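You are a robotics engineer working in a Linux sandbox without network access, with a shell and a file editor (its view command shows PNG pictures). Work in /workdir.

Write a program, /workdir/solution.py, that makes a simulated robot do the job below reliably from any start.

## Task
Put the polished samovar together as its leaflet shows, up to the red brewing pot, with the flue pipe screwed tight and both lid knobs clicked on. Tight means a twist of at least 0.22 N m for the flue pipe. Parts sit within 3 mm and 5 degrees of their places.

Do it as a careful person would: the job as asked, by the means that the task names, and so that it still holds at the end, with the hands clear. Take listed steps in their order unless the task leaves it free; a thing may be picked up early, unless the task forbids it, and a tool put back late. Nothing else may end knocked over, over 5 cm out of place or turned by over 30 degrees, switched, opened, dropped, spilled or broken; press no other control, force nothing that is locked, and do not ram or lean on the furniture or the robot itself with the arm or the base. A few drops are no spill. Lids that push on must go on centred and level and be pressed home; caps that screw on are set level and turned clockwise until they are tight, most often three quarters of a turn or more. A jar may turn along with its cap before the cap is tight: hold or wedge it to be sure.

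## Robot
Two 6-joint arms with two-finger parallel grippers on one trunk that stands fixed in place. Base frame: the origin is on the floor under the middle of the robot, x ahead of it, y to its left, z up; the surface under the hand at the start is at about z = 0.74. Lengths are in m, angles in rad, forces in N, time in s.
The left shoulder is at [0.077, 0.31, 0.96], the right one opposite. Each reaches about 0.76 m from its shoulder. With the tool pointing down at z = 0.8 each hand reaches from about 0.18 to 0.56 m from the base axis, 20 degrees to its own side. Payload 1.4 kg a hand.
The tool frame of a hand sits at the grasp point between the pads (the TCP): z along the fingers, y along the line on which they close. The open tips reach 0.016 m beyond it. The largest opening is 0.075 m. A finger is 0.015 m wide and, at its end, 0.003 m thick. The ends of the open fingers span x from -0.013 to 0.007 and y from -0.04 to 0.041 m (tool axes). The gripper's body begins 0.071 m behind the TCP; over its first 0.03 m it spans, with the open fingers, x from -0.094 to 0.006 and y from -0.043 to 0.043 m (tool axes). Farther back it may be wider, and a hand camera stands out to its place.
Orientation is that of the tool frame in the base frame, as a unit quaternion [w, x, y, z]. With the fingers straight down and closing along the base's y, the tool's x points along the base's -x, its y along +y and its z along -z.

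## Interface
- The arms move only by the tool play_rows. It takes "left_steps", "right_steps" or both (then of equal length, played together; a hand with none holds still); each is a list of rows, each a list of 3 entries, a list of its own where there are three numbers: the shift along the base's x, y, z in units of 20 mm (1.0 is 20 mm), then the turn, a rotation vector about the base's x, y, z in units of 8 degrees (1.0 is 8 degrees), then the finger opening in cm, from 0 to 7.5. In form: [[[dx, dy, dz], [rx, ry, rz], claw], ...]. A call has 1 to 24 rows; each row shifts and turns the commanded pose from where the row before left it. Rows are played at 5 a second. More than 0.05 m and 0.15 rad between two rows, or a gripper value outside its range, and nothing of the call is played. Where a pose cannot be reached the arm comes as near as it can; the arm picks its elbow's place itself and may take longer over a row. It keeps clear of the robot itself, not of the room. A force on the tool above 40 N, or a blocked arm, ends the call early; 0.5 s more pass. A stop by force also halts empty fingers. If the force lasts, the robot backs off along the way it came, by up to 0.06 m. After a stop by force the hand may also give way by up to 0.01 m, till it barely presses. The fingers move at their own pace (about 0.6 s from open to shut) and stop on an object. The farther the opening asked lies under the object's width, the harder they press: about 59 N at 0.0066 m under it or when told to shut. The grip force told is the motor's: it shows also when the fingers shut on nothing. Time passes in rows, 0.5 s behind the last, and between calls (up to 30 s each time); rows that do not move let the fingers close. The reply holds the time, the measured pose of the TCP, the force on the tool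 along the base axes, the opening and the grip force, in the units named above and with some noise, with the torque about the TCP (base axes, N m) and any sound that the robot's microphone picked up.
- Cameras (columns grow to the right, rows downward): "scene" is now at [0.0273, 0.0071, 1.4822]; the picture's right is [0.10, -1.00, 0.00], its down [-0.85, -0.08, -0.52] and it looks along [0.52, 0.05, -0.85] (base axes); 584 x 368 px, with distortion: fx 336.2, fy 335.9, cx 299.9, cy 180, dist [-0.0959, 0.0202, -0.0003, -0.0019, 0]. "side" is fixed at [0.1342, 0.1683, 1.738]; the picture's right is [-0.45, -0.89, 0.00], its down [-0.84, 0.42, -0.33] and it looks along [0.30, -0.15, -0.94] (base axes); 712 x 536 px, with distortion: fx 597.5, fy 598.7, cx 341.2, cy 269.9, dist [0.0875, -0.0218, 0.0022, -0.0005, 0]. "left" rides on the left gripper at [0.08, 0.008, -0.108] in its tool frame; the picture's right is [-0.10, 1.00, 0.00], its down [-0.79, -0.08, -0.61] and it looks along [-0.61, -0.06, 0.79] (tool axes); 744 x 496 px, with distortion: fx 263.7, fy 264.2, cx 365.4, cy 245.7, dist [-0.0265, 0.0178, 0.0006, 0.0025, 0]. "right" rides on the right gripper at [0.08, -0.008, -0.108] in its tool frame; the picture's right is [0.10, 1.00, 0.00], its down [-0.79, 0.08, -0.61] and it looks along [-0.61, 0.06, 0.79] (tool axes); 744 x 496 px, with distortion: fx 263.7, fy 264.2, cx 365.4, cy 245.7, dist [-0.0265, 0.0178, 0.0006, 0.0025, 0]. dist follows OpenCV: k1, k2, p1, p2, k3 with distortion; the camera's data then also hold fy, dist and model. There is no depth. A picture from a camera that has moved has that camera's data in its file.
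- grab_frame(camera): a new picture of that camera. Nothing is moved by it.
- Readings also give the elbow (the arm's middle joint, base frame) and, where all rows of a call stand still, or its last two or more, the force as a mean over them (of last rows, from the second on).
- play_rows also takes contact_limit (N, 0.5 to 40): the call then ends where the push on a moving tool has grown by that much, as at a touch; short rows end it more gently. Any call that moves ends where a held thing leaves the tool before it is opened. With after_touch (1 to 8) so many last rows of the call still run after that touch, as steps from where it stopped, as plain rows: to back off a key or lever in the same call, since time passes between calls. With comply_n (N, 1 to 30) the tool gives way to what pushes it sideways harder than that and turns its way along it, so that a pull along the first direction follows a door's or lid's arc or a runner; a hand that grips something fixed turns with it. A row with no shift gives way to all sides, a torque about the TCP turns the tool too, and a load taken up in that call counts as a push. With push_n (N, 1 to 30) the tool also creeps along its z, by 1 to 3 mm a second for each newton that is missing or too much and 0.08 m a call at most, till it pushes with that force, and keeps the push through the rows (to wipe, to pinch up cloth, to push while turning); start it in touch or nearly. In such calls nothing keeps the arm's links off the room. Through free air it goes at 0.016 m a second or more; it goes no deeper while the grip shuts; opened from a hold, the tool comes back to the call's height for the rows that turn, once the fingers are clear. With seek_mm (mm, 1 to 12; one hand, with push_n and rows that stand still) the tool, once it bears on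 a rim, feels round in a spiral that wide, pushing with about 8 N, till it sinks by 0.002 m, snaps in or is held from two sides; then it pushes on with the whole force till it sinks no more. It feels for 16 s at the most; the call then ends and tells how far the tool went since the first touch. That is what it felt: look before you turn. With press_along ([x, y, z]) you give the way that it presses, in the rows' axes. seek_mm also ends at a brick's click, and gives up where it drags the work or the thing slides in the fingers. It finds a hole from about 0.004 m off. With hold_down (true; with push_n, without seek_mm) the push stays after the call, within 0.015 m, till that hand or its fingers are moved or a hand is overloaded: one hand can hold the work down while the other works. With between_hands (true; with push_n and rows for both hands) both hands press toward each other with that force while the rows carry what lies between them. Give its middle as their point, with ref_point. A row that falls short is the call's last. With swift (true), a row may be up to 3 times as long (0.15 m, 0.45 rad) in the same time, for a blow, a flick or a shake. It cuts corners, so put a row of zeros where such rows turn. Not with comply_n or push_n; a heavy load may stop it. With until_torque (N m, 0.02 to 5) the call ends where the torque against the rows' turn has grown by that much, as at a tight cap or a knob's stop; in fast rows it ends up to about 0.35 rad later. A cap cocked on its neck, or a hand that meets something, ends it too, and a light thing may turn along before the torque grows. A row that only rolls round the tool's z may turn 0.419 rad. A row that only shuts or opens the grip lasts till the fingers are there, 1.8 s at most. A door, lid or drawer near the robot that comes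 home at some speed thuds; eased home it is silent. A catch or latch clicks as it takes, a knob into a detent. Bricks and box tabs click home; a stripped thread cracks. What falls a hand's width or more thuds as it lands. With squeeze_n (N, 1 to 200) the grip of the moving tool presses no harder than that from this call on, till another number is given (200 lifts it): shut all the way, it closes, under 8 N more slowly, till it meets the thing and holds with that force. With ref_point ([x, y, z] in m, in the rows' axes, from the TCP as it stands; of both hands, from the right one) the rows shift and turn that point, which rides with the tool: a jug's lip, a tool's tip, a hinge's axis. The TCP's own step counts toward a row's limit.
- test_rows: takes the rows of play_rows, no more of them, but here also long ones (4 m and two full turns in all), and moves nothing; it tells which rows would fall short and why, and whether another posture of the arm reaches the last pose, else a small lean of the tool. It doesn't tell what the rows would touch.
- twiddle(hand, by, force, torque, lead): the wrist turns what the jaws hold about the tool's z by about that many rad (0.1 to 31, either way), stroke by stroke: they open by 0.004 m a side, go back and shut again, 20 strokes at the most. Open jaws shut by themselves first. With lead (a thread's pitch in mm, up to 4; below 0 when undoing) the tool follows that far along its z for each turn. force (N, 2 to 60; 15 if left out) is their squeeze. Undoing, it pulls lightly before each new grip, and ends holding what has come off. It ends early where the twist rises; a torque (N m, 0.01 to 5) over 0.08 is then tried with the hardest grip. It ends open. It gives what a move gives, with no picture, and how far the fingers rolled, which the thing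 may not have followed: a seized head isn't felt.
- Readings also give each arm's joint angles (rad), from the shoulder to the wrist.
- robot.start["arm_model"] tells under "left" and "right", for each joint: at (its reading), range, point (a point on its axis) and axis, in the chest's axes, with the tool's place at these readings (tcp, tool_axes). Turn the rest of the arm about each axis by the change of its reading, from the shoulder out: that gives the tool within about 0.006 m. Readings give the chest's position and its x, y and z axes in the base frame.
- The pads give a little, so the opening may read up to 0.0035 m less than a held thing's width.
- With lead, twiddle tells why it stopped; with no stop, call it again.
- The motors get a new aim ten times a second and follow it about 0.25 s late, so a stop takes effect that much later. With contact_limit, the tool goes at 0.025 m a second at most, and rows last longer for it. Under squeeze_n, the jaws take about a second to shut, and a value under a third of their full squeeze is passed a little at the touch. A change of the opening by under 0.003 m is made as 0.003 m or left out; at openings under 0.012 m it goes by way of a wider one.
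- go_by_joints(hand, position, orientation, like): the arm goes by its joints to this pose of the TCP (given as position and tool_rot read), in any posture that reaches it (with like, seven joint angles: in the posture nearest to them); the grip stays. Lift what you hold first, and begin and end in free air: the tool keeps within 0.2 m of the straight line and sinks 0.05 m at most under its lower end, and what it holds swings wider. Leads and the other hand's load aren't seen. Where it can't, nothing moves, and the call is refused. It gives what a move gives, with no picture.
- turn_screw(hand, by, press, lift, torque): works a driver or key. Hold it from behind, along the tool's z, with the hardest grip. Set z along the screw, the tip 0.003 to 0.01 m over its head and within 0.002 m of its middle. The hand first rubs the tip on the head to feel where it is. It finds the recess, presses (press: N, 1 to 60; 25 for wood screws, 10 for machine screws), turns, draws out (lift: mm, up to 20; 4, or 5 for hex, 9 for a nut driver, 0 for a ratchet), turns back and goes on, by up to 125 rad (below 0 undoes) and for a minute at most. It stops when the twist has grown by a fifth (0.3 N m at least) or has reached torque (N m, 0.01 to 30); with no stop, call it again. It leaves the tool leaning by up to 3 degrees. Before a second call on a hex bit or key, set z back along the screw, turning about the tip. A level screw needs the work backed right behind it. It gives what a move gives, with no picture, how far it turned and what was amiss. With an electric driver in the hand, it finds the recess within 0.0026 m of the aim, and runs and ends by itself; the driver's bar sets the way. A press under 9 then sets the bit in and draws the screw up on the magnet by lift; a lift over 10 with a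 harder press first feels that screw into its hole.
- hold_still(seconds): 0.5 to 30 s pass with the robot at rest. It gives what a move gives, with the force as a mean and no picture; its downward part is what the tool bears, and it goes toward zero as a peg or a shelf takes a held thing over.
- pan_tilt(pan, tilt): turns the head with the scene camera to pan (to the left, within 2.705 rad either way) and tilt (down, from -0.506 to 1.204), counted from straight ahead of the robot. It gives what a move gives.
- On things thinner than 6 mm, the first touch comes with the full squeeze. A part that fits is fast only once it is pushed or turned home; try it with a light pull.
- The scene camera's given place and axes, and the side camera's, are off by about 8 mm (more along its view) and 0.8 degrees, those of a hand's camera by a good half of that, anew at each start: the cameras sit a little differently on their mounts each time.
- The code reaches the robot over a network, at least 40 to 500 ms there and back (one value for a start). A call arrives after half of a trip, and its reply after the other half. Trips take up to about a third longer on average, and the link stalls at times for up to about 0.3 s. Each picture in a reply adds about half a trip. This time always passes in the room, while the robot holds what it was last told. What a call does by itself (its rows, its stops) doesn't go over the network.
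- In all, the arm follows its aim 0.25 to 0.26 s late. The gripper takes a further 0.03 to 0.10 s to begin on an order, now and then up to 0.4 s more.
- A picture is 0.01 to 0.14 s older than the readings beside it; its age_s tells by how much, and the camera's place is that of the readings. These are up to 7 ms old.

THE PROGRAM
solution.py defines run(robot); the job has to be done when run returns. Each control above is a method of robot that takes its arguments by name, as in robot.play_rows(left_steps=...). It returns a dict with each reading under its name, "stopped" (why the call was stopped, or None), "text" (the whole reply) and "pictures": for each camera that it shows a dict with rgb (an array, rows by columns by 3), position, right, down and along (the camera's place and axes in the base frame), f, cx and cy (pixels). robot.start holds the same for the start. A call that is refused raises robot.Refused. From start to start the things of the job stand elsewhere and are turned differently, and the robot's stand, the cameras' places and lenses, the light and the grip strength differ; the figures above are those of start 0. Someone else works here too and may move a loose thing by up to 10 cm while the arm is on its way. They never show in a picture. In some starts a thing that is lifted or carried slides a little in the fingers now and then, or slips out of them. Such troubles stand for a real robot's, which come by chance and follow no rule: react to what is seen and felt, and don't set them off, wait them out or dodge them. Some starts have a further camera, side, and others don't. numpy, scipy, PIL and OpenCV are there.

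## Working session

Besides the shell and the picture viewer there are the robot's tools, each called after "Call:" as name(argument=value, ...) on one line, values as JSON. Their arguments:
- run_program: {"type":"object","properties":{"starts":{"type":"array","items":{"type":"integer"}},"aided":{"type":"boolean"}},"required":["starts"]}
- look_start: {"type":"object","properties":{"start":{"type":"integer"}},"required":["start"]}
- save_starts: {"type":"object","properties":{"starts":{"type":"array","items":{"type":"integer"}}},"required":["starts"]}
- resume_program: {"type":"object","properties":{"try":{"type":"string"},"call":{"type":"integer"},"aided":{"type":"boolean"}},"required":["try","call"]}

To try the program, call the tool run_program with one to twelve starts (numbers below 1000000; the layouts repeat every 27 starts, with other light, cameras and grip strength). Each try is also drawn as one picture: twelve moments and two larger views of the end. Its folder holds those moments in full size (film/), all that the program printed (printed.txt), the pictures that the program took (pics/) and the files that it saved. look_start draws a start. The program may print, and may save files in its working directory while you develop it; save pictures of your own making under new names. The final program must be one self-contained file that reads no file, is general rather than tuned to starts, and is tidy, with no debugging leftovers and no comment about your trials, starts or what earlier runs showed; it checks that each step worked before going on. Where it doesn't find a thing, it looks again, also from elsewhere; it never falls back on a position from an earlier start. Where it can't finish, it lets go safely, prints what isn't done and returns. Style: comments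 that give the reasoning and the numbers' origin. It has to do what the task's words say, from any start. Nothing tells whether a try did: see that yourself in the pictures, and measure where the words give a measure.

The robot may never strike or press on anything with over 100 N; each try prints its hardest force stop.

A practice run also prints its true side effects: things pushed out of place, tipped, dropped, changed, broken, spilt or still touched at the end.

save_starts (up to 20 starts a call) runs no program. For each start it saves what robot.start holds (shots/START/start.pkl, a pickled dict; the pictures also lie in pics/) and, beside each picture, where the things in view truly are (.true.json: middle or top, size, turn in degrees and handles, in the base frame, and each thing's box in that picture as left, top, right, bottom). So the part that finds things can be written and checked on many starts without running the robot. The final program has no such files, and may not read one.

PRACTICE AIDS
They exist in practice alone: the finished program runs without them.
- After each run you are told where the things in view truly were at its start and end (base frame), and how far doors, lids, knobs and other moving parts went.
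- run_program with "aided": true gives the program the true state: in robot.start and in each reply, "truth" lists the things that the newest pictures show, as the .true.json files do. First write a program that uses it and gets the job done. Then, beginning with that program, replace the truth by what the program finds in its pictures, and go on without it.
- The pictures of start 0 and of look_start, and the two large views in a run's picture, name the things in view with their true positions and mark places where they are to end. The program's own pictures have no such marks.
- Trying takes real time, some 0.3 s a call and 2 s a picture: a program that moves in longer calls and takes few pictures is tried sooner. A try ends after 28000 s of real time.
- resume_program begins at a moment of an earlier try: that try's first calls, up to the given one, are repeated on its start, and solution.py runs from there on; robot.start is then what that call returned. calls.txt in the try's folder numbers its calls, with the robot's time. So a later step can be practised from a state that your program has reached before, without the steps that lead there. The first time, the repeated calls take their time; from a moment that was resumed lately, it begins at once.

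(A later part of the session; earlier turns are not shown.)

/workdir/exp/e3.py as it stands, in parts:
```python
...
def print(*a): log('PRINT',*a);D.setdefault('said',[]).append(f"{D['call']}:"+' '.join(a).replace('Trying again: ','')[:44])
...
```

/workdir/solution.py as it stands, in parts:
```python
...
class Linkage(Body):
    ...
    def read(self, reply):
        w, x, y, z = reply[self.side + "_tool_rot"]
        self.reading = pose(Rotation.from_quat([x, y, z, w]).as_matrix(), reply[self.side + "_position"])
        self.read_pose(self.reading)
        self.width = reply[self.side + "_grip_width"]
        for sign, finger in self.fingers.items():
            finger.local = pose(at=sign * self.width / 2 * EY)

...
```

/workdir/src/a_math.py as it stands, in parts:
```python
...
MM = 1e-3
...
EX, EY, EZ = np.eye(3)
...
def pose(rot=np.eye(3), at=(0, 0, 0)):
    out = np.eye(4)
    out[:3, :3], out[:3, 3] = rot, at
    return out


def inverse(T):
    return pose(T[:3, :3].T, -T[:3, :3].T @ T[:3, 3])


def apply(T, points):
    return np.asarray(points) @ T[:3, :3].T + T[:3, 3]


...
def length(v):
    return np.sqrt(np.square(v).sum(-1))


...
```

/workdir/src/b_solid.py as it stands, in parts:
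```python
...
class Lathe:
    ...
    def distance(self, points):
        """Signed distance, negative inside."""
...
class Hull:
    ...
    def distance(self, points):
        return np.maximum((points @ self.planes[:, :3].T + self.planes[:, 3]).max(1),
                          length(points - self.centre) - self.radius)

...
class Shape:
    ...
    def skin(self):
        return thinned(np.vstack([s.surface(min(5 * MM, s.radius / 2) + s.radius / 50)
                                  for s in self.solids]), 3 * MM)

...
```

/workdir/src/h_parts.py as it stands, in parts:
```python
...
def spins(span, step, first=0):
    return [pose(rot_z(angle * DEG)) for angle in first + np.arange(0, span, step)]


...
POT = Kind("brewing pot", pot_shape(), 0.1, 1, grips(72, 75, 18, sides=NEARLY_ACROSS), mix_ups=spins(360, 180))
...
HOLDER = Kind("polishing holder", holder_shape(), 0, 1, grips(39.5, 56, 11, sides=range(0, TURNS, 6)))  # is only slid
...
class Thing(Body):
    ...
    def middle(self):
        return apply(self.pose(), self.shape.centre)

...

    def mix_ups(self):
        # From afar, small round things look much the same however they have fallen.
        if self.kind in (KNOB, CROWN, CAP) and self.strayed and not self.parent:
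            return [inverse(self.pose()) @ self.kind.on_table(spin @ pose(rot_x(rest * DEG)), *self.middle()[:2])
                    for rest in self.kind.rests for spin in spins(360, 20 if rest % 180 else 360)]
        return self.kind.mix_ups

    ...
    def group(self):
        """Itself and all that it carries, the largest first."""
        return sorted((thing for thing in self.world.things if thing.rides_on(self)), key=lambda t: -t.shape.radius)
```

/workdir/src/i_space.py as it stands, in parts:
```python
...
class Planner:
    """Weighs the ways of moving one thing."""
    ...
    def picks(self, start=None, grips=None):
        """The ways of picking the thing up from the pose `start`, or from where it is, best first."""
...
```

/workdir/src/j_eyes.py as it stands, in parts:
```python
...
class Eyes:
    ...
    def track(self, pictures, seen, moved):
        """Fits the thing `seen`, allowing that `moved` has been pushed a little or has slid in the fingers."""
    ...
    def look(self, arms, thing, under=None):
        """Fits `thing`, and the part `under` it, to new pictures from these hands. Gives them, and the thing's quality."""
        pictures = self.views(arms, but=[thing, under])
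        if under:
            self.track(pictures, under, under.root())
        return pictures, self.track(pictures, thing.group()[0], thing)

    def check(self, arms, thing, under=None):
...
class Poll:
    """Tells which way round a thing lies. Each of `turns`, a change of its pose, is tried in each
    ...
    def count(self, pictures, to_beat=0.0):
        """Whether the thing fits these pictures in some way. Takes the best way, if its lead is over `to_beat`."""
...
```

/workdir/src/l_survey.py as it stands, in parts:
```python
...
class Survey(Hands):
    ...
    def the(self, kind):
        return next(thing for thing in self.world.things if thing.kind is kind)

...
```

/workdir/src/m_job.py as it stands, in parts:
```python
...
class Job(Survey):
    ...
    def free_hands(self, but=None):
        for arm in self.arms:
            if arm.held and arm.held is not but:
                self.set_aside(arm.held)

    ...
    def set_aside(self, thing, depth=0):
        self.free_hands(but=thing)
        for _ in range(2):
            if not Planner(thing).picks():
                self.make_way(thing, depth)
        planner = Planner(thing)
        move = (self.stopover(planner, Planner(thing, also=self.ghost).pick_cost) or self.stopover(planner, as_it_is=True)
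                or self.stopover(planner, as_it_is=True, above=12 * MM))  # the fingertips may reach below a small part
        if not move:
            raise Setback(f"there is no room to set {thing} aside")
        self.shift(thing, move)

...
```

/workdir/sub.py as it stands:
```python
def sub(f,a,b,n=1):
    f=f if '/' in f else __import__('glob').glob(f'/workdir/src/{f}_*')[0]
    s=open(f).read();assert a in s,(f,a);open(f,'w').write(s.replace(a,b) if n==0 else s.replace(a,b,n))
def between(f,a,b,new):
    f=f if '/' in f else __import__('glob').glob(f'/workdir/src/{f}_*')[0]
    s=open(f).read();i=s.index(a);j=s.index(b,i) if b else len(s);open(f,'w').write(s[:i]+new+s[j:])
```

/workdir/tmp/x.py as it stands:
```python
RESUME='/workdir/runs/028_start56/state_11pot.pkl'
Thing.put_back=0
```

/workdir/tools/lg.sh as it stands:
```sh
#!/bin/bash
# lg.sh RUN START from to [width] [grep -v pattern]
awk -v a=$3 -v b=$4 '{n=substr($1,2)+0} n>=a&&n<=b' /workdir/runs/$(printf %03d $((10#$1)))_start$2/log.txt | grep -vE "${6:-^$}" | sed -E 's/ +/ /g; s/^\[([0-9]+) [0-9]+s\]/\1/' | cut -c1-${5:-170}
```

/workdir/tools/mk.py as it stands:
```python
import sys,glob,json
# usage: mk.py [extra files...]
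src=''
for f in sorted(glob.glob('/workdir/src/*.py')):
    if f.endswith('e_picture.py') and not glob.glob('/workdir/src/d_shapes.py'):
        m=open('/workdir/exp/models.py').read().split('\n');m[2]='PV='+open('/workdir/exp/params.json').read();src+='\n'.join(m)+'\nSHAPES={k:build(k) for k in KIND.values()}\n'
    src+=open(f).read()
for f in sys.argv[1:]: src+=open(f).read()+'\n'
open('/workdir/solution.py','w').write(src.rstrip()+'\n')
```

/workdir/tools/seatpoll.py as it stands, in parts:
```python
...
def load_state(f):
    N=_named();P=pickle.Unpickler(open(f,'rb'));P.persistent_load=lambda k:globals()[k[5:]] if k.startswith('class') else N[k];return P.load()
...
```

```bash
cd /workdir && rm -rf tmp/src034 && cp -r src tmp/src034 && python - <<'EOF'
from sub import *
sub('/workdir/src/j_eyes.py','''        return pictures, self.track(pictures, thing.group()[0], thing)
''','''        quality = self.track(pictures, thing.group()[0], thing)
        if thing.kind is POT:  # its round body fits at any turn, and a fit catches its spout only from 3 degrees off
            Poll(thing, spins(51, 5, first=-25)).count(pictures, to_beat=10)
        return pictures, quality
''')
sub('h','''    def mix_ups(self):
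''','''    def hangs_over(self, thing):
        """Whether `thing` would knock it on being lifted."""
        gaps = [self.shape.distance(apply(inverse(self.pose()), thing.skin() + lift * MM * EZ), 3 * MM).min()
                for lift in range(0, 50, 10)]
        return min(gaps) < min(gaps[0] - 2 * MM, 0)

    def mix_ups(self):
''')
sub('m','''        self.free_hands(but=thing)
        for _ in range(4):
            planner = Planner(thing)
''','''        self.free_hands(but=thing)
        for other in self.loose:
            if other is not thing and other.hangs_over(thing) and Planner(other).picks():
                self.set_aside(other, 1)
        for _ in range(4):
            planner = Planner(thing)
''')
EOF
cat > tmp/t3.py <<'EOF'
import sys;sys.path.insert(0,'/workdir/tools')
from seatpoll import *
for d in sorted(glob.glob('/workdir/runs/03[234]_start*')):
    out={};t0=time.process_time();n=0
    for f in sorted(glob.glob(d+'/state_*.pkl'),key=os.path.getmtime)[1:7:2]:
        h,call=load_state(f)
        for a in h.loose+[h.the(HOLDER)]:
          n+=1
          for b in h.loose:
            if a is not b and length(a.middle()-b.middle())<a.shape.radius+b.shape.radius+.04 and b.hangs_over(a): out.setdefault((b.kind.name,a.kind.name),call)
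    s=int(d.split('start')[1]);print(s,out,'%.2f'%((time.process_time()-t0)/n),end='; ',flush=True)
EOF
timeout 550 python tmp/t3.py
```

```text
75 {('handle', 'polishing holder'): 57} 0.00; 81 {('handle', 'polishing holder'): 48} 0.00; 82 {('handle', 'polishing holder'): 48} 0.00; 83 {('handle', 'polishing holder'): 48} 0.00; 84 {('handle', 'polishing holder'): 52} 0.00; 85 {('handle', 'polishing holder'): 41} 0.00; 86 {('handle', 'polishing holder'): 40} 0.00; 87 {('handle', 'polishing holder'): 37} 0.00; 88 {('handle', 'polishing holder'): 41} 0.00; 89 {('handle', 'polishing holder'): 47} 0.00; 90 {('handle', 'polishing holder'): 38} 0.00; 91 {('handle', 'polishing holder'): 54} 0.00; 100 {('handle', 'polishing holder'): 48} 0.00; 101 {('handle', 'polishing holder'): 37} 0.00; 102 {('handle', 'polishing holder'): 49} 0.00; 103 {('handle', 'polishing holder'): 41} 0.00; 104 {('handle', 'polishing holder'): 44} 0.00; 93 {('handle', 'polishing holder'): 61} 0.00; 94 {('handle', 'polishing holder'): 39} 0.00; 95 {('handle', 'polishing holder'): 47} 0.00; 96 {('handle', 'polishing holder'): 41} 0.00; 97 {('flue pipe', 'polishing holder'): 44, ('handle', 'polishing holder'): 44} 0.00; 98 {('handle', 'polishing holder'): 36} 0.00; 99 {('tap key', 'polishing holder'): 47, ('handle', 'polishing holder'): 47} 0.00; 105 {('handle', 'polishing holder'): 49} 0.00; 106 {('handle', 'polishing holder'): 46} 0.00; 107 {('handle', 'polishing holder'): 53} 0.00; 108 {('handle', 'polishing holder'): 48} 0.00; 109 {('handle', 'polishing holder'): 65, ('brewing pot', 'lid'): 173} 0.00; 110 {('handle', 'polishing holder'): 39} 0.00; 111 {('handle', 'polishing holder'): 60} 0.00; 112 {('handle', 'polishing holder'): 54} 0.00; 113 {('handle', 'polishing holder'): 40} 0.00; 114 {('handle', 'polishing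 holder'): 37} 0.00; 115 {('handle', 'polishing holder'): 45} 0.00; 116 {('handle', 'polishing holder'): 54} 0.00; 
```

```bash
cd /workdir && python - <<'EOF'
from sub import *
sub('m','''        for other in self.loose:
            if other is not thing and other.hangs_over(thing) and Planner(other).picks():
''','''        for other in self.loose:
            if thing in self.loose and other is not thing and other.hangs_over(thing) and Planner(other).picks():
''')
EOF
echo "RESUME='/workdir/runs/034_start109/state_11pot.pkl'" > tmp/x.py; python tools/mk.py exp/dev.py exp/e3.py tmp/x.py
```

```text
(no output)
```

Call:
resume_program(try="034_start109", call=729, aided=true)

```text
start 109: the program ran to its end; ended at 1189 s after 68 calls; force stops 0; side effects: none; picture: runs/035_start109/film.png
truly, at the start (base frame, m): samovar foot middle [0.461, 0.005, 0.776], turned -21.0 degrees; vent ring middle [0.341, 0.15, 0.752], turned 63.0 degrees; samovar urn middle [0.334, 0.301, 0.796], turned -93.0 degrees; tap key middle [0.357, -0.394, 0.767], turned 20.0 degrees; samovar handle middle [0.533, -0.199, 0.757], turned -92.0 degrees; samovar handle middle [0.531, -0.259, 0.757], turned -92.0 degrees; samovar lid middle [0.365, -0.159, 0.753], turned -92.0 degrees; samovar crown middle [0.231, -0.134, 0.754], turned -60.0 degrees; red brewing pot middle [0.285, -0.331, 0.769], turned -87.0 degrees; brewing pot lid middle [0.446, -0.343, 0.754], turned 114.0 degrees; flue pipe middle [0.283, 0.024, 0.757], turned -166.0 degrees; lid knob middle [0.464, 0.161, 0.749], turned 129.0 degrees; lid knob middle [0.444, -0.285, 0.749], turned -92.0 degrees; polishing holder middle [0.533, -0.199, 0.753], turned -92.0 degrees
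truly, at the end (base frame, m): samovar foot middle [0.334, 0.027, 0.776], turned -41.0 degrees; vent ring middle [0.334, 0.026, 0.782], turned 82.0 degrees; samovar urn middle [0.315, 0.005, 0.843], turned -41.0 degrees; tap key middle [0.277, -0.038, 0.841], turned 140.0 degrees; samovar handle middle [0.395, -0.025, 0.877], turned -41.0 degrees; samovar handle middle [0.273, 0.08, 0.877], turned -41.0 degrees; samovar lid middle [0.334, 0.027, 0.906], turned -42.0 degrees; samovar crown middle [0.334, 0.026, 0.933], turned 50.0 degrees; red brewing pot middle [0.335, 0.027, 0.97], turned -41.0 degrees; brewing pot lid middle [0.335, 0.026, 1.006], turned 164.0 degrees; flue pipe middle [0.334, 0.027, 0.866], turned -46.0 degrees; lid knob middle [0.301, 0.057, 0.916], turned 104.0 degrees; lid knob middle [0.367, -0.002, 0.916], turned -87.0 degrees; large gear middle [0.265, 0.605, 0.764], turned -90.0 degrees; gear cover middle [0.375, 0.57, 0.754], turned -90.0 degrees; paddle beater middle [0.505, 0.58, 0.809], turned -90.0 degrees
OK 1.4 cpu 13 []
```

```bash
cd /workdir && sh tools/lg.sh 035 109 729 800 200 | grep -a "TURN\|SITS\|PRINT" | cut -c1-200; echo "RESUME='/workdir/runs/034_start109/state_7lid.pkl'" > tmp/x.py; python tools/mk.py exp/dev.py exp/e3.py tmp/x.py; diff -r tmp/src034 src
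```

```text
735 look l cap71 | pot q50 d0.0,0.0 [ 291.1 -328.9 740.1] t0.2 true [ 280. -332.] [740. 798.] t0 y-76.0 | TURN pot lead 8.3 yaw -88 t0 true [ 280. -332.] [740. 798.] t0 y-76.0
742 look l cap68 | pot q45 d1.0,1.2 [ 289.6 -325.8 771.2] t0.2 true [ 279. -328.] [769. 830.] t1 y-76.0 | TURN pot lead 16.7 yaw -76 t0 true [ 279. -328.] [769. 830.] t1 y-76.0
758 SITS pot [ 0.8 -0.4 0.2 -0.2 0. -0.2]
758 SITS pot [ 0.8 -0.4 0.2 -0.2 0. -0.2]
794 SITS cap [-0.1 -0.1 0.2 0.1 -0.1 0.3]
794 SITS cap [-0.1 -0.1 0.2 0.1 -0.1 0.3]
diff -r tmp/src034/h_parts.py src/h_parts.py
146a147,152
>     def hangs_over(self, thing):
>         """Whether `thing` would knock it on being lifted."""
>         gaps = [self.shape.distance(apply(inverse(self.pose()), thing.skin() + lift * MM * EZ), 3 * MM).min()
>                 for lift in range(0, 50, 10)]
>         return min(gaps) < min(gaps[0] - 2 * MM, 0)
> 
diff -r tmp/src034/j_eyes.py src/j_eyes.py
95c95,98
<         return pictures, self.track(pictures, thing.group()[0], thing)
---
>         quality = self.track(pictures, thing.group()[0], thing)
>         if thing.kind is POT:  # its round body fits at any turn, and a fit catches its spout only from 3 degrees off
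>             Poll(thing, spins(51, 5, first=-25)).count(pictures, to_beat=10)
>         return pictures, quality
diff -r tmp/src034/m_job.py src/m_job.py
150a151,153
>         for other in self.loose:
>             if thing in self.loose and other is not thing and other.hangs_over(thing) and Planner(other).picks():
>                 self.set_aside(other, 1)
```

Call:
resume_program(try="034_start109", call=558, aided=true)

```text
start 109: the program ran to its end; ended at 1234 s after 267 calls; force stops 0; side effects: none; picture: runs/036_start109/film.png
truly, at the start (base frame, m): samovar foot middle [0.461, 0.005, 0.776], turned -21.0 degrees; vent ring middle [0.341, 0.15, 0.752], turned 63.0 degrees; samovar urn middle [0.334, 0.301, 0.796], turned -93.0 degrees; tap key middle [0.357, -0.394, 0.767], turned 20.0 degrees; samovar handle middle [0.533, -0.199, 0.757], turned -92.0 degrees; samovar handle middle [0.531, -0.259, 0.757], turned -92.0 degrees; samovar lid middle [0.365, -0.159, 0.753], turned -92.0 degrees; samovar crown middle [0.231, -0.134, 0.754], turned -60.0 degrees; red brewing pot middle [0.285, -0.331, 0.769], turned -87.0 degrees; brewing pot lid middle [0.446, -0.343, 0.754], turned 114.0 degrees; flue pipe middle [0.283, 0.024, 0.757], turned -166.0 degrees; lid knob middle [0.464, 0.161, 0.749], turned 129.0 degrees; lid knob middle [0.444, -0.285, 0.749], turned -92.0 degrees; polishing holder middle [0.533, -0.199, 0.753], turned -92.0 degrees
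truly, at the end (base frame, m): samovar foot middle [0.334, 0.027, 0.776], turned -41.0 degrees; vent ring middle [0.334, 0.026, 0.782], turned 82.0 degrees; samovar urn middle [0.315, 0.005, 0.843], turned -41.0 degrees; tap key middle [0.277, -0.038, 0.841], turned 140.0 degrees; samovar handle middle [0.395, -0.025, 0.877], turned -41.0 degrees; samovar handle middle [0.273, 0.08, 0.877], turned -41.0 degrees; samovar lid middle [0.334, 0.026, 0.906], turned -42.0 degrees; samovar crown middle [0.335, 0.027, 0.933], turned -130.0 degrees; red brewing pot middle [0.334, 0.028, 0.97], turned -41.0 degrees; brewing pot lid middle [0.333, 0.028, 1.006], turned 179.0 degrees; flue pipe middle [0.334, 0.027, 0.866], turned -46.0 degrees; lid knob middle [0.301, 0.055, 0.916], turned 104.0 degrees; lid knob middle [0.367, -0.003, 0.916], turned -103.0 degrees; large gear middle [0.265, 0.605, 0.764], turned -90.0 degrees; gear cover middle [0.375, 0.57, 0.754], turned -90.0 degrees; paddle beater middle [0.505, 0.58, 0.809], turned -90.0 degrees
OK 1.4 cpu 35 []
```

```bash
cd /workdir && grep -a "MOVE\|PRINT\|VERDICT" runs/036_start109/log.txt | cut -c1-140; python tools/mk.py; wc solution.py; grep -n "open(\|pickle\|truth\|import \|RESUME\|log(" solution.py; python -c "import ast,sys;ast.parse(open('solution.py').read())"; python -m pyflakes solution.py 2>&1 | head; sed -n 1,45p solution.py
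```

```text
[559 0s] MOVE pot left cost 3.1 tilt 52 w 72 from [ 295.  -328.2] to [390. 300. 740.]
[591 906s] MOVE lid left cost 1.4 tilt 34 w 44 from [ 306.1 -227.5] to [341.8  30.2 893.4]
[635 969s] MOVE knob left cost 0.9 tilt 12 w 18 from [470.9 165.6] to [309.2  59.1 906.4]
[672 1019s] MOVE knob right cost 1.2 tilt 24 w 18 from [ 453.9 -281.1] to [375.9   0.9 906.7]
[703 1064s] MOVE crown right cost 1.4 tilt 30 w 60 from [ 240.1 -131.9] to [342.6  30.4 919.4]
[745 1115s] MOVE pot left cost 0.4 tilt 24 w 72 from [392.4 297.2] to [342.5  31.  941.3]
[789 1176s] MOVE cap right cost 0.8 tilt 34 w 15 from [ 456.9 -337.7] to [342.1  31.7 992.3]
[825 1234s] VERDICT OK 1.4 None
  2605  16595 132924 solution.py
8:import collections
9:import contextlib
10:import dataclasses
11:import functools
12:import itertools
14:import cv2
15:import numpy as np
16:from scipy.spatial import ConvexHull, cKDTree
17:from scipy.spatial.transform import Rotation
586:        self.looks = np.dstack([np.log(grey + 0.03), (g - b) / (grey + 0.1), (r - g) / (grey + 0.1)])
python3.13: No module named pyflakes
"""Puts the samovar together as its leaflet shows.

The head camera finds the parts, and the hand cameras fit each part's edges closely. The foot is set
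down where both arms reach it. Then each part in turn is picked up, steered into its seat while the
other hand watches, fastened if need be, and checked. A step that fails is tried again.
"""

import collections
import contextlib
import dataclasses
import functools
import itertools

import cv2
import numpy as np
from scipy.spatial import ConvexHull, cKDTree
from scipy.spatial.transform import Rotation

MM = 1e-3
DEG = np.pi / 180
TABLE_Z = 0.74
EX, EY, EZ = np.eye(3)


# ----------------------------------------------------------------------------
# Poses (4 x 4 matrices) and small changes of them ([shift, rotation vector])
# ----------------------------------------------------------------------------

def rot_x(a):
    c, s = np.cos(a), np.sin(a)
    return np.array([[1, 0, 0], [0, c, -s], [0, s, c]])


def rot_y(a):
    c, s = np.cos(a), np.sin(a)
    return np.array([[c, 0, s], [0, 1, 0], [-s, 0, c]])


def rot_z(a):
    c, s = np.cos(a), np.sin(a)
    return np.array([[c, -s, 0], [s, c, 0], [0, 0, 1]])


def rot_of(vector):
    return cv2.Rodrigues(np.array(vector, float))[0]
```

Call:
run_program(starts=[117,118,119,120,121,122,123,124,125,126,127,128], aided=false)

```text
start 117: the program ran to its end; ended at 1093 s after 774 calls; force stops 0; side effects: none; picture: runs/037_start117/film.png
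truly, at the start (base frame, m): samovar foot middle [0.474, 0.072, 0.776], turned -106.0 degrees; vent ring middle [0.334, 0.075, 0.752], turned 43.0 degrees; samovar urn middle [0.461, 0.378, 0.796], turned 165.0 degrees; tap key middle [0.602, -0.265, 0.767], turned -17.0 degrees; samovar handle middle [0.65, -0.122, 0.757], turned -70.0 degrees; samovar handle middle [0.671, -0.178, 0.757], turned -70.0 degrees; samovar lid middle [0.482, -0.094, 0.753], turned -77.0 degrees; samovar crown middle [0.338, -0.078, 0.754], turned 152.0 degrees; red brewing pot middle [0.388, -0.282, 0.769], turned -107.0 degrees; brewing pot lid middle [0.495, -0.33, 0.754], turned 50.0 degrees; flue pipe middle [0.633, 0.113, 0.757], turned 48.0 degrees; lid knob middle [0.375, -0.168, 0.749], turned -143.0 degrees; lid knob middle [0.486, 0.207, 0.749], turned -22.0 degrees; polishing holder middle [0.65, -0.121, 0.753], turned -70.0 degrees
truly, at the end (base frame, m): samovar foot middle [0.345, 0.036, 0.776], turned -103.0 degrees; vent ring middle [0.345, 0.035, 0.782], turned 44.0 degrees; samovar urn middle [0.325, 0.014, 0.843], turned -42.0 degrees; tap key middle [0.287, -0.029, 0.841], turned -41.0 degrees; samovar handle middle [0.405, -0.017, 0.877], turned -42.0 degrees; samovar handle middle [0.283, 0.09, 0.877], turned -42.0 degrees; samovar lid middle [0.345, 0.035, 0.906], turned -41.0 degrees; samovar crown middle [0.346, 0.036, 0.933], turned 155.0 degrees; red brewing pot middle [0.346, 0.036, 0.97], turned -41.0 degrees; brewing pot lid middle [0.346, 0.037, 1.006], turned 98.0 degrees; flue pipe middle [0.345, 0.036, 0.866], turned 155.0 degrees; lid knob middle [0.378, 0.006, 0.916], turned -172.0 degrees; lid knob middle [0.312, 0.064, 0.916], turned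 -49.0 degrees; large gear middle [0.365, 0.655, 0.764], turned -90.0 degrees; gear cover middle [0.475, 0.62, 0.754], turned -90.0 degrees
Trying again: the lid is not where it was seen

start 118: the program ran to its end; ended at 1269 s after 841 calls; force stops 0; side effects: none; picture: runs/037_start118/film.png
truly, at the start (base frame, m): samovar foot middle [0.588, 0.143, 0.776], turned -67.0 degrees; vent ring middle [0.366, 0.234, 0.752], turned -14.0 degrees; samovar urn middle [0.446, 0.464, 0.796], turned 159.0 degrees; tap key middle [0.525, -0.148, 0.767], turned -155.0 degrees; samovar handle middle [0.659, -0.078, 0.757], turned -88.0 degrees; samovar handle middle [0.661, -0.138, 0.757], turned -88.0 degrees; samovar lid middle [0.49, -0.023, 0.753], turned -91.0 degrees; samovar crown middle [0.316, -0.026, 0.754], turned -10.0 degrees; red brewing pot middle [0.363, -0.157, 0.769], turned -1.0 degrees; brewing pot lid middle [0.434, 0.097, 0.754], turned -92.0 degrees; flue pipe middle [0.622, 0.33, 0.757], turned -83.0 degrees; lid knob middle [0.337, 0.082, 0.749], turned -89.0 degrees; lid knob middle [0.436, 0.21, 0.749], turned 21.0 degrees; polishing holder middle [0.659, -0.078, 0.753], turned -88.0 degrees
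truly, at the end (base frame, m): samovar foot middle [0.349, 0.035, 0.776], turned -102.0 degrees; vent ring middle [0.349, 0.034, 0.782], turned -42.0 degrees; samovar urn middle [0.33, 0.014, 0.843], turned -42.0 degrees; tap key middle [0.292, -0.029, 0.841], turned -42.0 degrees; samovar handle middle [0.41, -0.018, 0.877], turned -42.0 degrees; samovar handle middle [0.289, 0.09, 0.877], turned -42.0 degrees; samovar lid middle [0.349, 0.034, 0.906], turned -42.0 degrees; samovar crown middle [0.349, 0.034, 0.933], turned -11.0 degrees; red brewing pot middle [0.348, 0.034, 0.97], turned -42.0 degrees; brewing pot lid middle [0.349, 0.035, 1.006], turned -134.0 degrees; flue pipe middle [0.349, 0.035, 0.866], turned 124.0 degrees; lid knob middle [0.382, 0.005, 0.916], turned -86.0 degrees; lid knob middle [0.316, 0.063, 0.916], turned -6.0 degrees; large gear middle [0.365, 0.755, 0.764], turned -90.0 degrees
Trying again: the brewing pot lid has been moved

start 119: the program ran to its end; ended at 1346 s after 852 calls; force stops 0; side effects: none; picture: runs/037_start119/film.png
truly, at the start (base frame, m): samovar foot middle [0.468, 0.195, 0.776], turned 44.0 degrees; vent ring middle [0.621, 0.105, 0.752], turned -8.0 degrees; samovar urn middle [0.529, 0.435, 0.796], turned -163.0 degrees; tap key middle [0.657, 0.037, 0.767], turned -49.0 degrees; samovar handle middle [0.623, -0.1, 0.757], turned -82.0 degrees; samovar handle middle [0.632, -0.16, 0.757], turned -82.0 degrees; samovar lid middle [0.49, -0.147, 0.753], turned -90.0 degrees; samovar crown middle [0.323, 0.208, 0.754], turned -38.0 degrees; red brewing pot middle [0.366, -0.17, 0.769], turned 88.0 degrees; brewing pot lid middle [0.381, 0.022, 0.754], turned 49.0 degrees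; flue pipe middle [0.633, 0.227, 0.757], turned 50.0 degrees; lid knob middle [0.529, 0.083, 0.749], turned 118.0 degrees; lid knob middle [0.32, 0.044, 0.749], turned -41.0 degrees; polishing holder middle [0.623, -0.1, 0.753], turned -82.0 degrees
truly, at the end (base frame, m): samovar foot middle [0.353, 0.03, 0.776], turned 13.0 degrees; vent ring middle [0.352, 0.03, 0.782], turned -9.0 degrees; samovar urn middle [0.33, 0.01, 0.843], turned -46.0 degrees; tap key middle [0.288, -0.029, 0.841], turned 134.0 degrees; samovar handle middle [0.407, -0.027, 0.877], turned -46.0 degrees; samovar handle middle [0.295, 0.089, 0.877], turned -46.0 degrees; samovar lid middle [0.352, 0.03, 0.906], turned -46.0 degrees; samovar crown middle [0.352, 0.03, 0.933], turned -69.0 degrees; red brewing pot middle [0.353, 0.031, 0.97], turned -47.0 degrees; brewing pot lid middle [0.353, 0.03, 1.006], turned 47.0 degrees; flue pipe middle [0.353, 0.03, 0.866], turned -18.0 degrees; lid knob middle [0.321, 0.061, 0.916], turned 100.0 degrees; lid knob middle [0.383, -0.002, 0.916], turned -104.0 degrees; large gear middle [0.365, 0.705, 0.764], turned -90.0 degrees; gear cover middle [0.475, 0.67, 0.754], turned -90.0 degrees

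start 120: the program ran to its end; ended at 1265 s after 778 calls; force stops 0; side effects: none; picture: runs/037_start120/film.png
truly, at the start (base frame, m): samovar foot middle [0.486, 0.072, 0.776], turned -177.0 degrees; vent ring middle [0.336, 0.263, 0.752], turned -146.0 degrees; samovar urn middle [0.561, 0.271, 0.796], turned -111.0 degrees; tap key middle [0.621, -0.154, 0.767], turned -3.0 degrees; samovar handle middle [0.542, -0.291, 0.757], turned -87.0 degrees; samovar handle middle [0.545, -0.351, 0.757], turned -87.0 degrees; samovar lid middle [0.478, -0.094, 0.753], turned -115.0 degrees; samovar crown middle [0.347, -0.045, 0.754], turned -80.0 degrees; red brewing pot middle [0.343, -0.188, 0.769], turned -86.0 degrees; brewing pot lid middle [0.606, -0.087, 0.754], turned -145.0 degrees; flue pipe middle [0.601, 0.066, 0.757], turned 83.0 degrees; lid knob middle [0.297, 0.14, 0.749], turned -160.0 degrees; lid knob middle [0.337, 0.195, 0.749], turned 99.0 degrees; polishing holder middle [0.542, -0.29, 0.753], turned -87.0 degrees
truly, at the end (base frame, m): samovar foot middle [0.348, 0.023, 0.776], turned 133.0 degrees; vent ring middle [0.348, 0.023, 0.782], turned 172.0 degrees; samovar urn middle [0.33, 0.0, 0.843], turned -37.0 degrees; tap key middle [0.296, -0.047, 0.841], turned -35.0 degrees; samovar handle middle [0.411, -0.026, 0.877], turned -37.0 degrees; samovar handle middle [0.283, 0.071, 0.877], turned -36.0 degrees; samovar lid middle [0.347, 0.022, 0.906], turned -36.0 degrees; samovar crown middle [0.348, 0.023, 0.933], turned -133.0 degrees; red brewing pot middle [0.348, 0.023, 0.97], turned -37.0 degrees; brewing pot lid middle [0.349, 0.023, 1.006], turned -107.0 degrees; flue pipe middle [0.348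, 0.023, 0.866], turned 121.0 degrees; lid knob middle [0.312, 0.048, 0.916], turned -105.0 degrees; lid knob middle [0.383, -0.004, 0.916], turned 44.0 degrees; large gear middle [0.365, 0.605, 0.764], turned -90.0 degrees; gear cover middle [0.475, 0.57, 0.754], turned -90.0 degrees
Trying again: the urn is not where it was seen

start 121: the program ran to its end; ended at 1037 s after 745 calls; force stops 0; side effects: none; picture: runs/037_start121/film.png
truly, at the start (base frame, m): samovar foot middle [0.455, 0.041, 0.776], turned -31.0 degrees; vent ring middle [0.334, 0.179, 0.752], turned -144.0 degrees; samovar urn middle [0.524, 0.298, 0.796], turned -60.0 degrees; tap key middle [0.656, -0.108, 0.767], turned 102.0 degrees; samovar handle middle [0.577, -0.226, 0.757], turned -86.0 degrees; samovar handle middle [0.581, -0.286, 0.757], turned -86.0 degrees; samovar lid middle [0.413, -0.167, 0.753], turned -103.0 degrees; samovar crown middle [0.364, -0.35, 0.754], turned -13.0 degrees; red brewing pot middle [0.589, -0.382, 0.769], turned -7.0 degrees; brewing pot lid middle [0.62, -0.048, 0.754], turned -85.0 degrees; flue pipe middle [0.619, 0.063, 0.757], turned -19.0 degrees; lid knob middle [0.309, -0.206, 0.749], turned 11.0 degrees; lid knob middle [0.34, 0.07, 0.749], turned 147.0 degrees
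truly, at the end (base frame, m): samovar foot middle [0.345, 0.03, 0.776], turned -41.0 degrees; samovar urn middle [0.326, 0.008, 0.843], turned -41.0 degrees; tap key middle [0.288, -0.035, 0.841], turned 139.0 degrees; samovar handle middle [0.407, -0.022, 0.877], turned -41.0 degrees; samovar handle middle [0.284, 0.082, 0.877], turned -41.0 degrees; samovar lid middle [0.345, 0.03, 0.906], turned -41.0 degrees; samovar crown middle [0.345, 0.03, 0.933], turned 51.0 degrees; red brewing pot middle [0.345, 0.03, 0.97], turned -40.0 degrees; brewing pot lid middle [0.345, 0.029, 1.006], turned -66.0 degrees; flue pipe middle [0.345, 0.03, 0.866], turned -26.0 degrees; lid knob middle [0.378, 0.001, 0.916], turned 31.0 degrees; lid knob middle [0.311, 0.058, 0.916], turned 152.0 degrees; large gear middle [0.365, 0.605, 0.764], turned -90.0 degrees; gear cover middle [0.475, 0.57, 0.754], turned -90.0 degrees

start 122: the program ran to its end; ended at 1104 s after 785 calls; force stops 0; side effects: none; picture: runs/037_start122/film.png
truly, at the start (base frame, m): samovar foot middle [0.457, 0.195, 0.776], turned -90.0 degrees; vent ring middle [0.281, 0.394, 0.752], turned 146.0 degrees; samovar urn middle [0.448, 0.4, 0.796], turned 91.0 degrees; tap key middle [0.656, -0.064, 0.767], turned -167.0 degrees; samovar handle middle [0.555, -0.069, 0.757], turned -90.0 degrees; samovar handle middle [0.555, -0.129, 0.757], turned -90.0 degrees; samovar lid middle [0.44, -0.015, 0.753], turned -90.0 degrees; samovar crown middle [0.302, -0.021, 0.754], turned 162.0 degrees; red brewing pot middle [0.282, -0.16, 0.769], turned -43.0 degrees; brewing pot lid middle [0.413, -0.145, 0.754], turned 32.0 degrees; flue pipe middle [0.589, 0.239, 0.757], turned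 76.0 degrees; lid knob middle [0.434, 0.099, 0.749], turned -177.0 degrees; lid knob middle [0.324, 0.084, 0.749], turned 172.0 degrees; polishing holder middle [0.555, -0.068, 0.753], turned -90.0 degrees
truly, at the end (base frame, m): samovar foot middle [0.328, 0.083, 0.776], turned -95.0 degrees; vent ring middle [0.329, 0.082, 0.782], turned 94.0 degrees; samovar urn middle [0.311, 0.059, 0.843], turned -36.0 degrees; tap key middle [0.279, 0.013, 0.841], turned -36.0 degrees; samovar handle middle [0.393, 0.035, 0.877], turned -36.0 degrees; samovar handle middle [0.262, 0.131, 0.877], turned -36.0 degrees; samovar lid middle [0.328, 0.083, 0.906], turned 143.0 degrees; samovar crown middle [0.329, 0.082, 0.933], turned -160.0 degrees; red brewing pot middle [0.329, 0.082, 0.97], turned -36.0 degrees; brewing pot lid middle [0.329, 0.082, 1.006], turned 41.0 degrees; flue pipe middle [0.328, 0.083, 0.866], turned 135.0 degrees; lid knob middle [0.293, 0.109, 0.916], turned -165.0 degrees; large gear middle [0.315, 0.755, 0.764], turned -90.0 degrees; gear cover middle [0.425, 0.72, 0.754], turned -90.0 degrees

start 123: the program ran to its end; ended at 1053 s after 757 calls; force stops 0; side effects: none; picture: runs/037_start123/film.png
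truly, at the start (base frame, m): samovar foot middle [0.492, 0.221, 0.776], turned -84.0 degrees; vent ring middle [0.352, 0.363, 0.752], turned -68.0 degrees; samovar urn middle [0.534, 0.485, 0.796], turned 138.0 degrees; tap key middle [0.331, 0.225, 0.767], turned 98.0 degrees; samovar handle middle [0.6, 0.011, 0.757], turned -74.0 degrees; samovar handle middle [0.617, -0.046, 0.757], turned -74.0 degrees; samovar lid middle [0.449, 0.016, 0.753], turned 169.0 degrees; samovar crown middle [0.486, -0.184, 0.754], turned -140.0 degrees; red brewing pot middle [0.36, -0.123, 0.769], turned 5.0 degrees; brewing pot lid middle [0.599, -0.19, 0.754], turned -114.0 degrees; flue pipe middle [0.643, 0.256, 0.757], turned 113.0 degrees; lid knob middle [0.38, 0.268, 0.749], turned -16.0 degrees; lid knob middle [0.632, 0.16, 0.749], turned 31.0 degrees; polishing holder middle [0.6, 0.012, 0.753], turned -74.0 degrees
truly, at the end (base frame, m): samovar foot middle [0.35, 0.022, 0.776], turned -133.0 degrees; vent ring middle [0.35, 0.022, 0.782], turned -96.0 degrees; samovar urn middle [0.329, 0.042, 0.843], turned -134.0 degrees; tap key middle [0.288, 0.083, 0.841], turned 46.0 degrees; samovar handle middle [0.294, -0.036, 0.877], turned -133.0 degrees; samovar handle middle [0.405, 0.081, 0.877], turned -135.0 degrees; samovar lid middle [0.349, 0.022, 0.906], turned -136.0 degrees; samovar crown middle [0.35, 0.022, 0.933], turned -109.0 degrees; red brewing pot middle [0.349, 0.023, 0.97], turned -134.0 degrees; brewing pot lid middle [0.348, 0.022, 1.006], turned -68.0 degrees; flue pipe middle [0.35, 0.022, 0.866], turned -179.0 degrees; lid knob middle [0.318, -0.008, 0.916], turned -134.0 degrees; lid knob middle [0.381, 0.053, 0.916], turned -58.0 degrees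; large gear middle [0.365, 0.805, 0.764], turned -90.0 degrees
Trying again: the vent ring has been moved
Trying again: stopped in row 7 (left hand): the held thing left the tool; the commanded pose is now the measured one

start 124: the program ran to its end; ended at 1116 s after 797 calls; force stops 0; side effects: none; picture: runs/037_start124/film.png
truly, at the start (base frame, m): samovar foot middle [0.449, 0.169, 0.776], turned 51.0 degrees; vent ring middle [0.284, 0.232, 0.752], turned -32.0 degrees; samovar urn middle [0.453, 0.482, 0.796], turned -151.0 degrees; tap key middle [0.532, -0.246, 0.767], turned 180.0 degrees; samovar handle middle [0.555, -0.069, 0.757], turned -90.0 degrees; samovar handle middle [0.555, -0.129, 0.757], turned -90.0 degrees; samovar lid middle [0.435, -0.06, 0.753], turned -90.0 degrees; samovar crown middle [0.29, 0.004, 0.754], turned 148.0 degrees; red brewing pot middle [0.329, -0.202, 0.769], turned 174.0 degrees; brewing pot lid middle [0.477, -0.192, 0.754], turned 21.0 degrees; flue pipe middle [0.602, 0.075, 0.757], turned 90.0 degrees; lid knob middle [0.304, 0.163, 0.749], turned 169.0 degrees; lid knob middle [0.582, 0.181, 0.749], turned 170.0 degrees; polishing holder middle [0.555, -0.068, 0.753], turned -90.0 degrees
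truly, at the end (base frame, m): samovar foot middle [0.332, 0.03, 0.776], turned 14.0 degrees; vent ring middle [0.332, 0.031, 0.782], turned -18.0 degrees; samovar urn middle [0.315, 0.008, 0.843], turned -39.0 degrees; tap key middle [0.279, -0.037, 0.841], turned 144.0 degrees; samovar handle middle [0.396, -0.02, 0.877], turned -39.0 degrees; samovar handle middle [0.27, 0.082, 0.877], turned -39.0 degrees; samovar lid middle [0.332, 0.031, 0.906], turned -39.0 degrees; samovar crown middle [0.332, 0.031, 0.933], turned 139.0 degrees; red brewing pot middle [0.332, 0.031, 0.97], turned -39.0 degrees; brewing pot lid middle [0.332, 0.031, 1.006], turned 57.0 degrees; flue pipe middle [0.332, 0.03, 0.866], turned 120.0 degrees; lid knob middle [0.298, 0.058, 0.916], turned 130.0 degrees; lid knob middle [0.366, 0.004, 0.916], turned 146.0 degrees; large gear middle [0.315, 0.755, 0.764], turned -90.0 degrees; gear cover middle [0.425, 0.72, 0.754], turned -90.0 degrees

start 125: the program ran to its end; ended at 1227 s after 812 calls; force stops 0; side effects: none; picture: runs/037_start125/film.png
truly, at the start (base frame, m): samovar foot middle [0.481, 0.158, 0.776], turned -76.0 degrees; vent ring middle [0.238, 0.313, 0.752], turned 18.0 degrees; samovar urn middle [0.45, 0.482, 0.796], turned 75.0 degrees; tap key middle [0.61, 0.187, 0.767], turned 94.0 degrees; samovar handle middle [0.555, -0.036, 0.757], turned -104.0 degrees; samovar handle middle [0.541, -0.095, 0.757], turned -104.0 degrees; samovar lid middle [0.412, -0.005, 0.753], turned -90.0 degrees; samovar crown middle [0.266, -0.012, 0.754], turned 108.0 degrees; red brewing pot middle [0.335, -0.183, 0.769], turned -134.0 degrees; brewing pot lid middle [0.628, -0.19, 0.754],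 turned -79.0 degrees; flue pipe middle [0.337, 0.161, 0.757], turned -53.0 degrees; lid knob middle [0.383, 0.319, 0.749], turned -115.0 degrees; lid knob middle [0.583, 0.232, 0.749], turned 2.0 degrees; polishing holder middle [0.556, -0.036, 0.753], turned -104.0 degrees
truly, at the end (base frame, m): samovar foot middle [0.336, 0.028, 0.776], turned -103.0 degrees; vent ring middle [0.335, 0.028, 0.782], turned -99.0 degrees; samovar urn middle [0.315, 0.008, 0.843], turned -42.0 degrees; tap key middle [0.277, -0.035, 0.841], turned 138.0 degrees; samovar handle middle [0.395, -0.024, 0.877], turned -43.0 degrees; samovar handle middle [0.274, 0.084, 0.877], turned -42.0 degrees; samovar lid middle [0.335, 0.028, 0.906], turned -43.0 degrees; samovar crown middle [0.335, 0.028, 0.933], turned 96.0 degrees; red brewing pot middle [0.335, 0.029, 0.97], turned -42.0 degrees; brewing pot lid middle [0.336, 0.029, 1.006], turned -43.0 degrees; flue pipe middle [0.336, 0.028, 0.866], turned 99.0 degrees; lid knob middle [0.303, 0.058, 0.916], turned -156.0 degrees; lid knob middle [0.368, -0.001, 0.916], turned -40.0 degrees; large gear middle [0.315, 0.755, 0.764], turned -90.0 degrees; gear cover middle [0.425, 0.72, 0.754], turned -90.0 degrees
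Trying again: the brewing pot lid is not where it was seen

start 126: the program ran to its end; ended at 1320 s after 856 calls; force stops 0; side effects: none; picture: runs/037_start126/film.png
truly, at the start (base frame, m): samovar foot middle [0.271, 0.283, 0.776], turned -27.0 degrees; vent ring middle [0.519, 0.233, 0.752], turned -58.0 degrees; samovar urn middle [0.471, 0.428, 0.796], turned 178.0 degrees; tap key middle [0.514, 0.001, 0.767], turned -58.0 degrees; samovar handle middle [0.53, -0.097, 0.757], turned -91.0 degrees; samovar handle middle [0.529, -0.157, 0.757], turned -91.0 degrees; samovar lid middle [0.406, -0.041, 0.753], turned -87.0 degrees; samovar crown middle [0.253, -0.004, 0.754], turned -129.0 degrees; red brewing pot middle [0.251, -0.162, 0.769], turned 160.0 degrees; brewing pot lid middle [0.422, -0.194, 0.754], turned -153.0 degrees; flue pipe middle [0.361, 0.081, 0.757], turned 0.0 degrees; lid knob middle [0.182, -0.006, 0.749], turned -118.0 degrees; lid knob middle [0.435, 0.127, 0.749], turned 23.0 degrees
truly, at the end (base frame, m): samovar foot middle [0.356, 0.04, 0.776], turned -162.0 degrees; vent ring middle [0.355, 0.04, 0.782], turned -86.0 degrees; samovar urn middle [0.336, 0.018, 0.843], turned -43.0 degrees; tap key middle [0.297, -0.025, 0.841], turned -43.0 degrees; samovar handle middle [0.414, -0.016, 0.877], turned -43.0 degrees; samovar handle middle [0.295, 0.094, 0.877], turned -43.0 degrees; samovar lid middle [0.355, 0.04, 0.906], turned -43.0 degrees; samovar crown middle [0.355, 0.04, 0.933], turned -173.0 degrees; red brewing pot middle [0.355, 0.04, 0.97], turned -43.0 degrees; brewing pot lid middle [0.356, 0.04, 1.006], turned -136.0 degrees; flue pipe middle [0.356, 0.04, 0.866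], turned -65.0 degrees; lid knob middle [0.387, 0.01, 0.916], turned -68.0 degrees; lid knob middle [0.323, 0.07, 0.916], turned 29.0 degrees; large gear middle [0.265, 0.755, 0.764], turned -90.0 degrees; gear cover middle [0.375, 0.72, 0.754], turned -90.0 degrees; paddle beater middle [0.505, 0.65, 0.809], turned -90.0 degrees
Trying again: the right hand falls short
Trying again: the left hand falls short

start 127: the program ran to its end; ended at 1142 s after 790 calls; force stops 0; side effects: none; picture: runs/037_start127/film.png
truly, at the start (base frame, m): samovar foot middle [0.497, 0.113, 0.776], turned -86.0 degrees; vent ring middle [0.336, 0.121, 0.752], turned -171.0 degrees; samovar urn middle [0.501, 0.344, 0.796], turned 5.0 degrees; tap key middle [0.598, 0.011, 0.767], turned -88.0 degrees; samovar handle middle [0.629, -0.119, 0.757], turned -93.0 degrees; samovar handle middle [0.626, -0.178, 0.757], turned -93.0 degrees; samovar lid middle [0.495, -0.073, 0.753], turned -92.0 degrees; samovar crown middle [0.341, -0.076, 0.754], turned 130.0 degrees; red brewing pot middle [0.372, -0.206, 0.769], turned 83.0 degrees; brewing pot lid middle [0.489, -0.247, 0.754], turned -83.0 degrees; flue pipe middle [0.614, 0.125, 0.757], turned 94.0 degrees; lid knob middle [0.371, 0.043, 0.749], turned 177.0 degrees; lid knob middle [0.664, 0.054, 0.749], turned 59.0 degrees; polishing holder middle [0.629, -0.118, 0.753], turned -93.0 degrees
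truly, at the end (base frame, m): samovar foot middle [0.347, 0.026, 0.776], turned -107.0 degrees; vent ring middle [0.347, 0.026, 0.782], turned -173.0 degrees; samovar urn middle [0.325, 0.007, 0.843], turned -47.0 degrees; tap key middle [0.285, -0.032, 0.841], turned -49.0 degrees; samovar handle middle [0.403, -0.032, 0.877], turned -47.0 degrees; samovar handle middle [0.291, 0.086, 0.877], turned -47.0 degrees; samovar lid middle [0.347, 0.027, 0.906], turned -47.0 degrees; samovar crown middle [0.346, 0.027, 0.933], turned 128.0 degrees; red brewing pot middle [0.345, 0.027, 0.97], turned -47.0 degrees; brewing pot lid middle [0.346, 0.026, 1.006], turned -39.0 degrees; flue pipe middle [0.347, 0.026, 0.866], turned -46.0 degrees; lid knob middle [0.377, -0.005, 0.916], turned -140.0 degrees; lid knob middle [0.317, 0.059, 0.916], turned 12.0 degrees; large gear middle [0.365, 0.705, 0.764], turned -90.0 degrees; gear cover middle [0.475, 0.67, 0.754], turned -90.0 degrees

start 128: the program ran to its end; ended at 1237 s after 795 calls; force stops 0; side effects: none; picture: runs/037_start128/film.png
truly, at the start (base frame, m): samovar foot middle [0.49, 0.128, 0.776], turned -88.0 degrees; vent ring middle [0.337, 0.392, 0.752], turned 68.0 degrees; samovar urn middle [0.494, 0.456, 0.796], turned -78.0 degrees; tap key middle [0.522, 0.227, 0.767], turned -152.0 degrees; samovar handle middle [0.61, -0.041, 0.757], turned -84.0 degrees; samovar handle middle [0.616, -0.101, 0.757], turned -84.0 degrees; samovar lid middle [0.49, -0.015, 0.753], turned -90.0 degrees; samovar crown middle [0.361, -0.003, 0.754], turned -120.0 degrees; red brewing pot middle [0.441, -0.165, 0.769], turned 49.0 degrees; brewing pot lid middle [0.604, -0.23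, 0.754], turned -96.0 degrees; flue pipe middle [0.667, 0.289, 0.757], turned 166.0 degrees; lid knob middle [0.361, 0.311, 0.749], turned -6.0 degrees; lid knob middle [0.346, 0.173, 0.749], turned -7.0 degrees; polishing holder middle [0.609, -0.041, 0.753], turned -84.0 degrees
truly, at the end (base frame, m): samovar foot middle [0.347, 0.031, 0.776], turned -103.0 degrees; vent ring middle [0.347, 0.031, 0.782], turned -17.0 degrees; samovar urn middle [0.327, 0.01, 0.843], turned -43.0 degrees; tap key middle [0.288, -0.031, 0.841], turned 137.0 degrees; samovar handle middle [0.406, -0.024, 0.877], turned -43.0 degrees; samovar handle middle [0.287, 0.086, 0.877], turned -43.0 degrees; samovar lid middle [0.347, 0.032, 0.906], turned -44.0 degrees; samovar crown middle [0.347, 0.031, 0.933], turned -134.0 degrees; red brewing pot middle [0.346, 0.03, 0.97], turned -43.0 degrees; brewing pot lid middle [0.347, 0.031, 1.006], turned -50.0 degrees; flue pipe middle [0.347, 0.031, 0.867], turned -42.0 degrees; lid knob middle [0.378, 0.001, 0.916], turned -51.0 degrees; lid knob middle [0.315, 0.062, 0.916], turned -35.0 degrees; large gear middle [0.365, 0.755, 0.764], turned -90.0 degrees
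Trying again: stopped in row 1 (left hand): the held thing left the tool; the commanded pose is now the measured one
```

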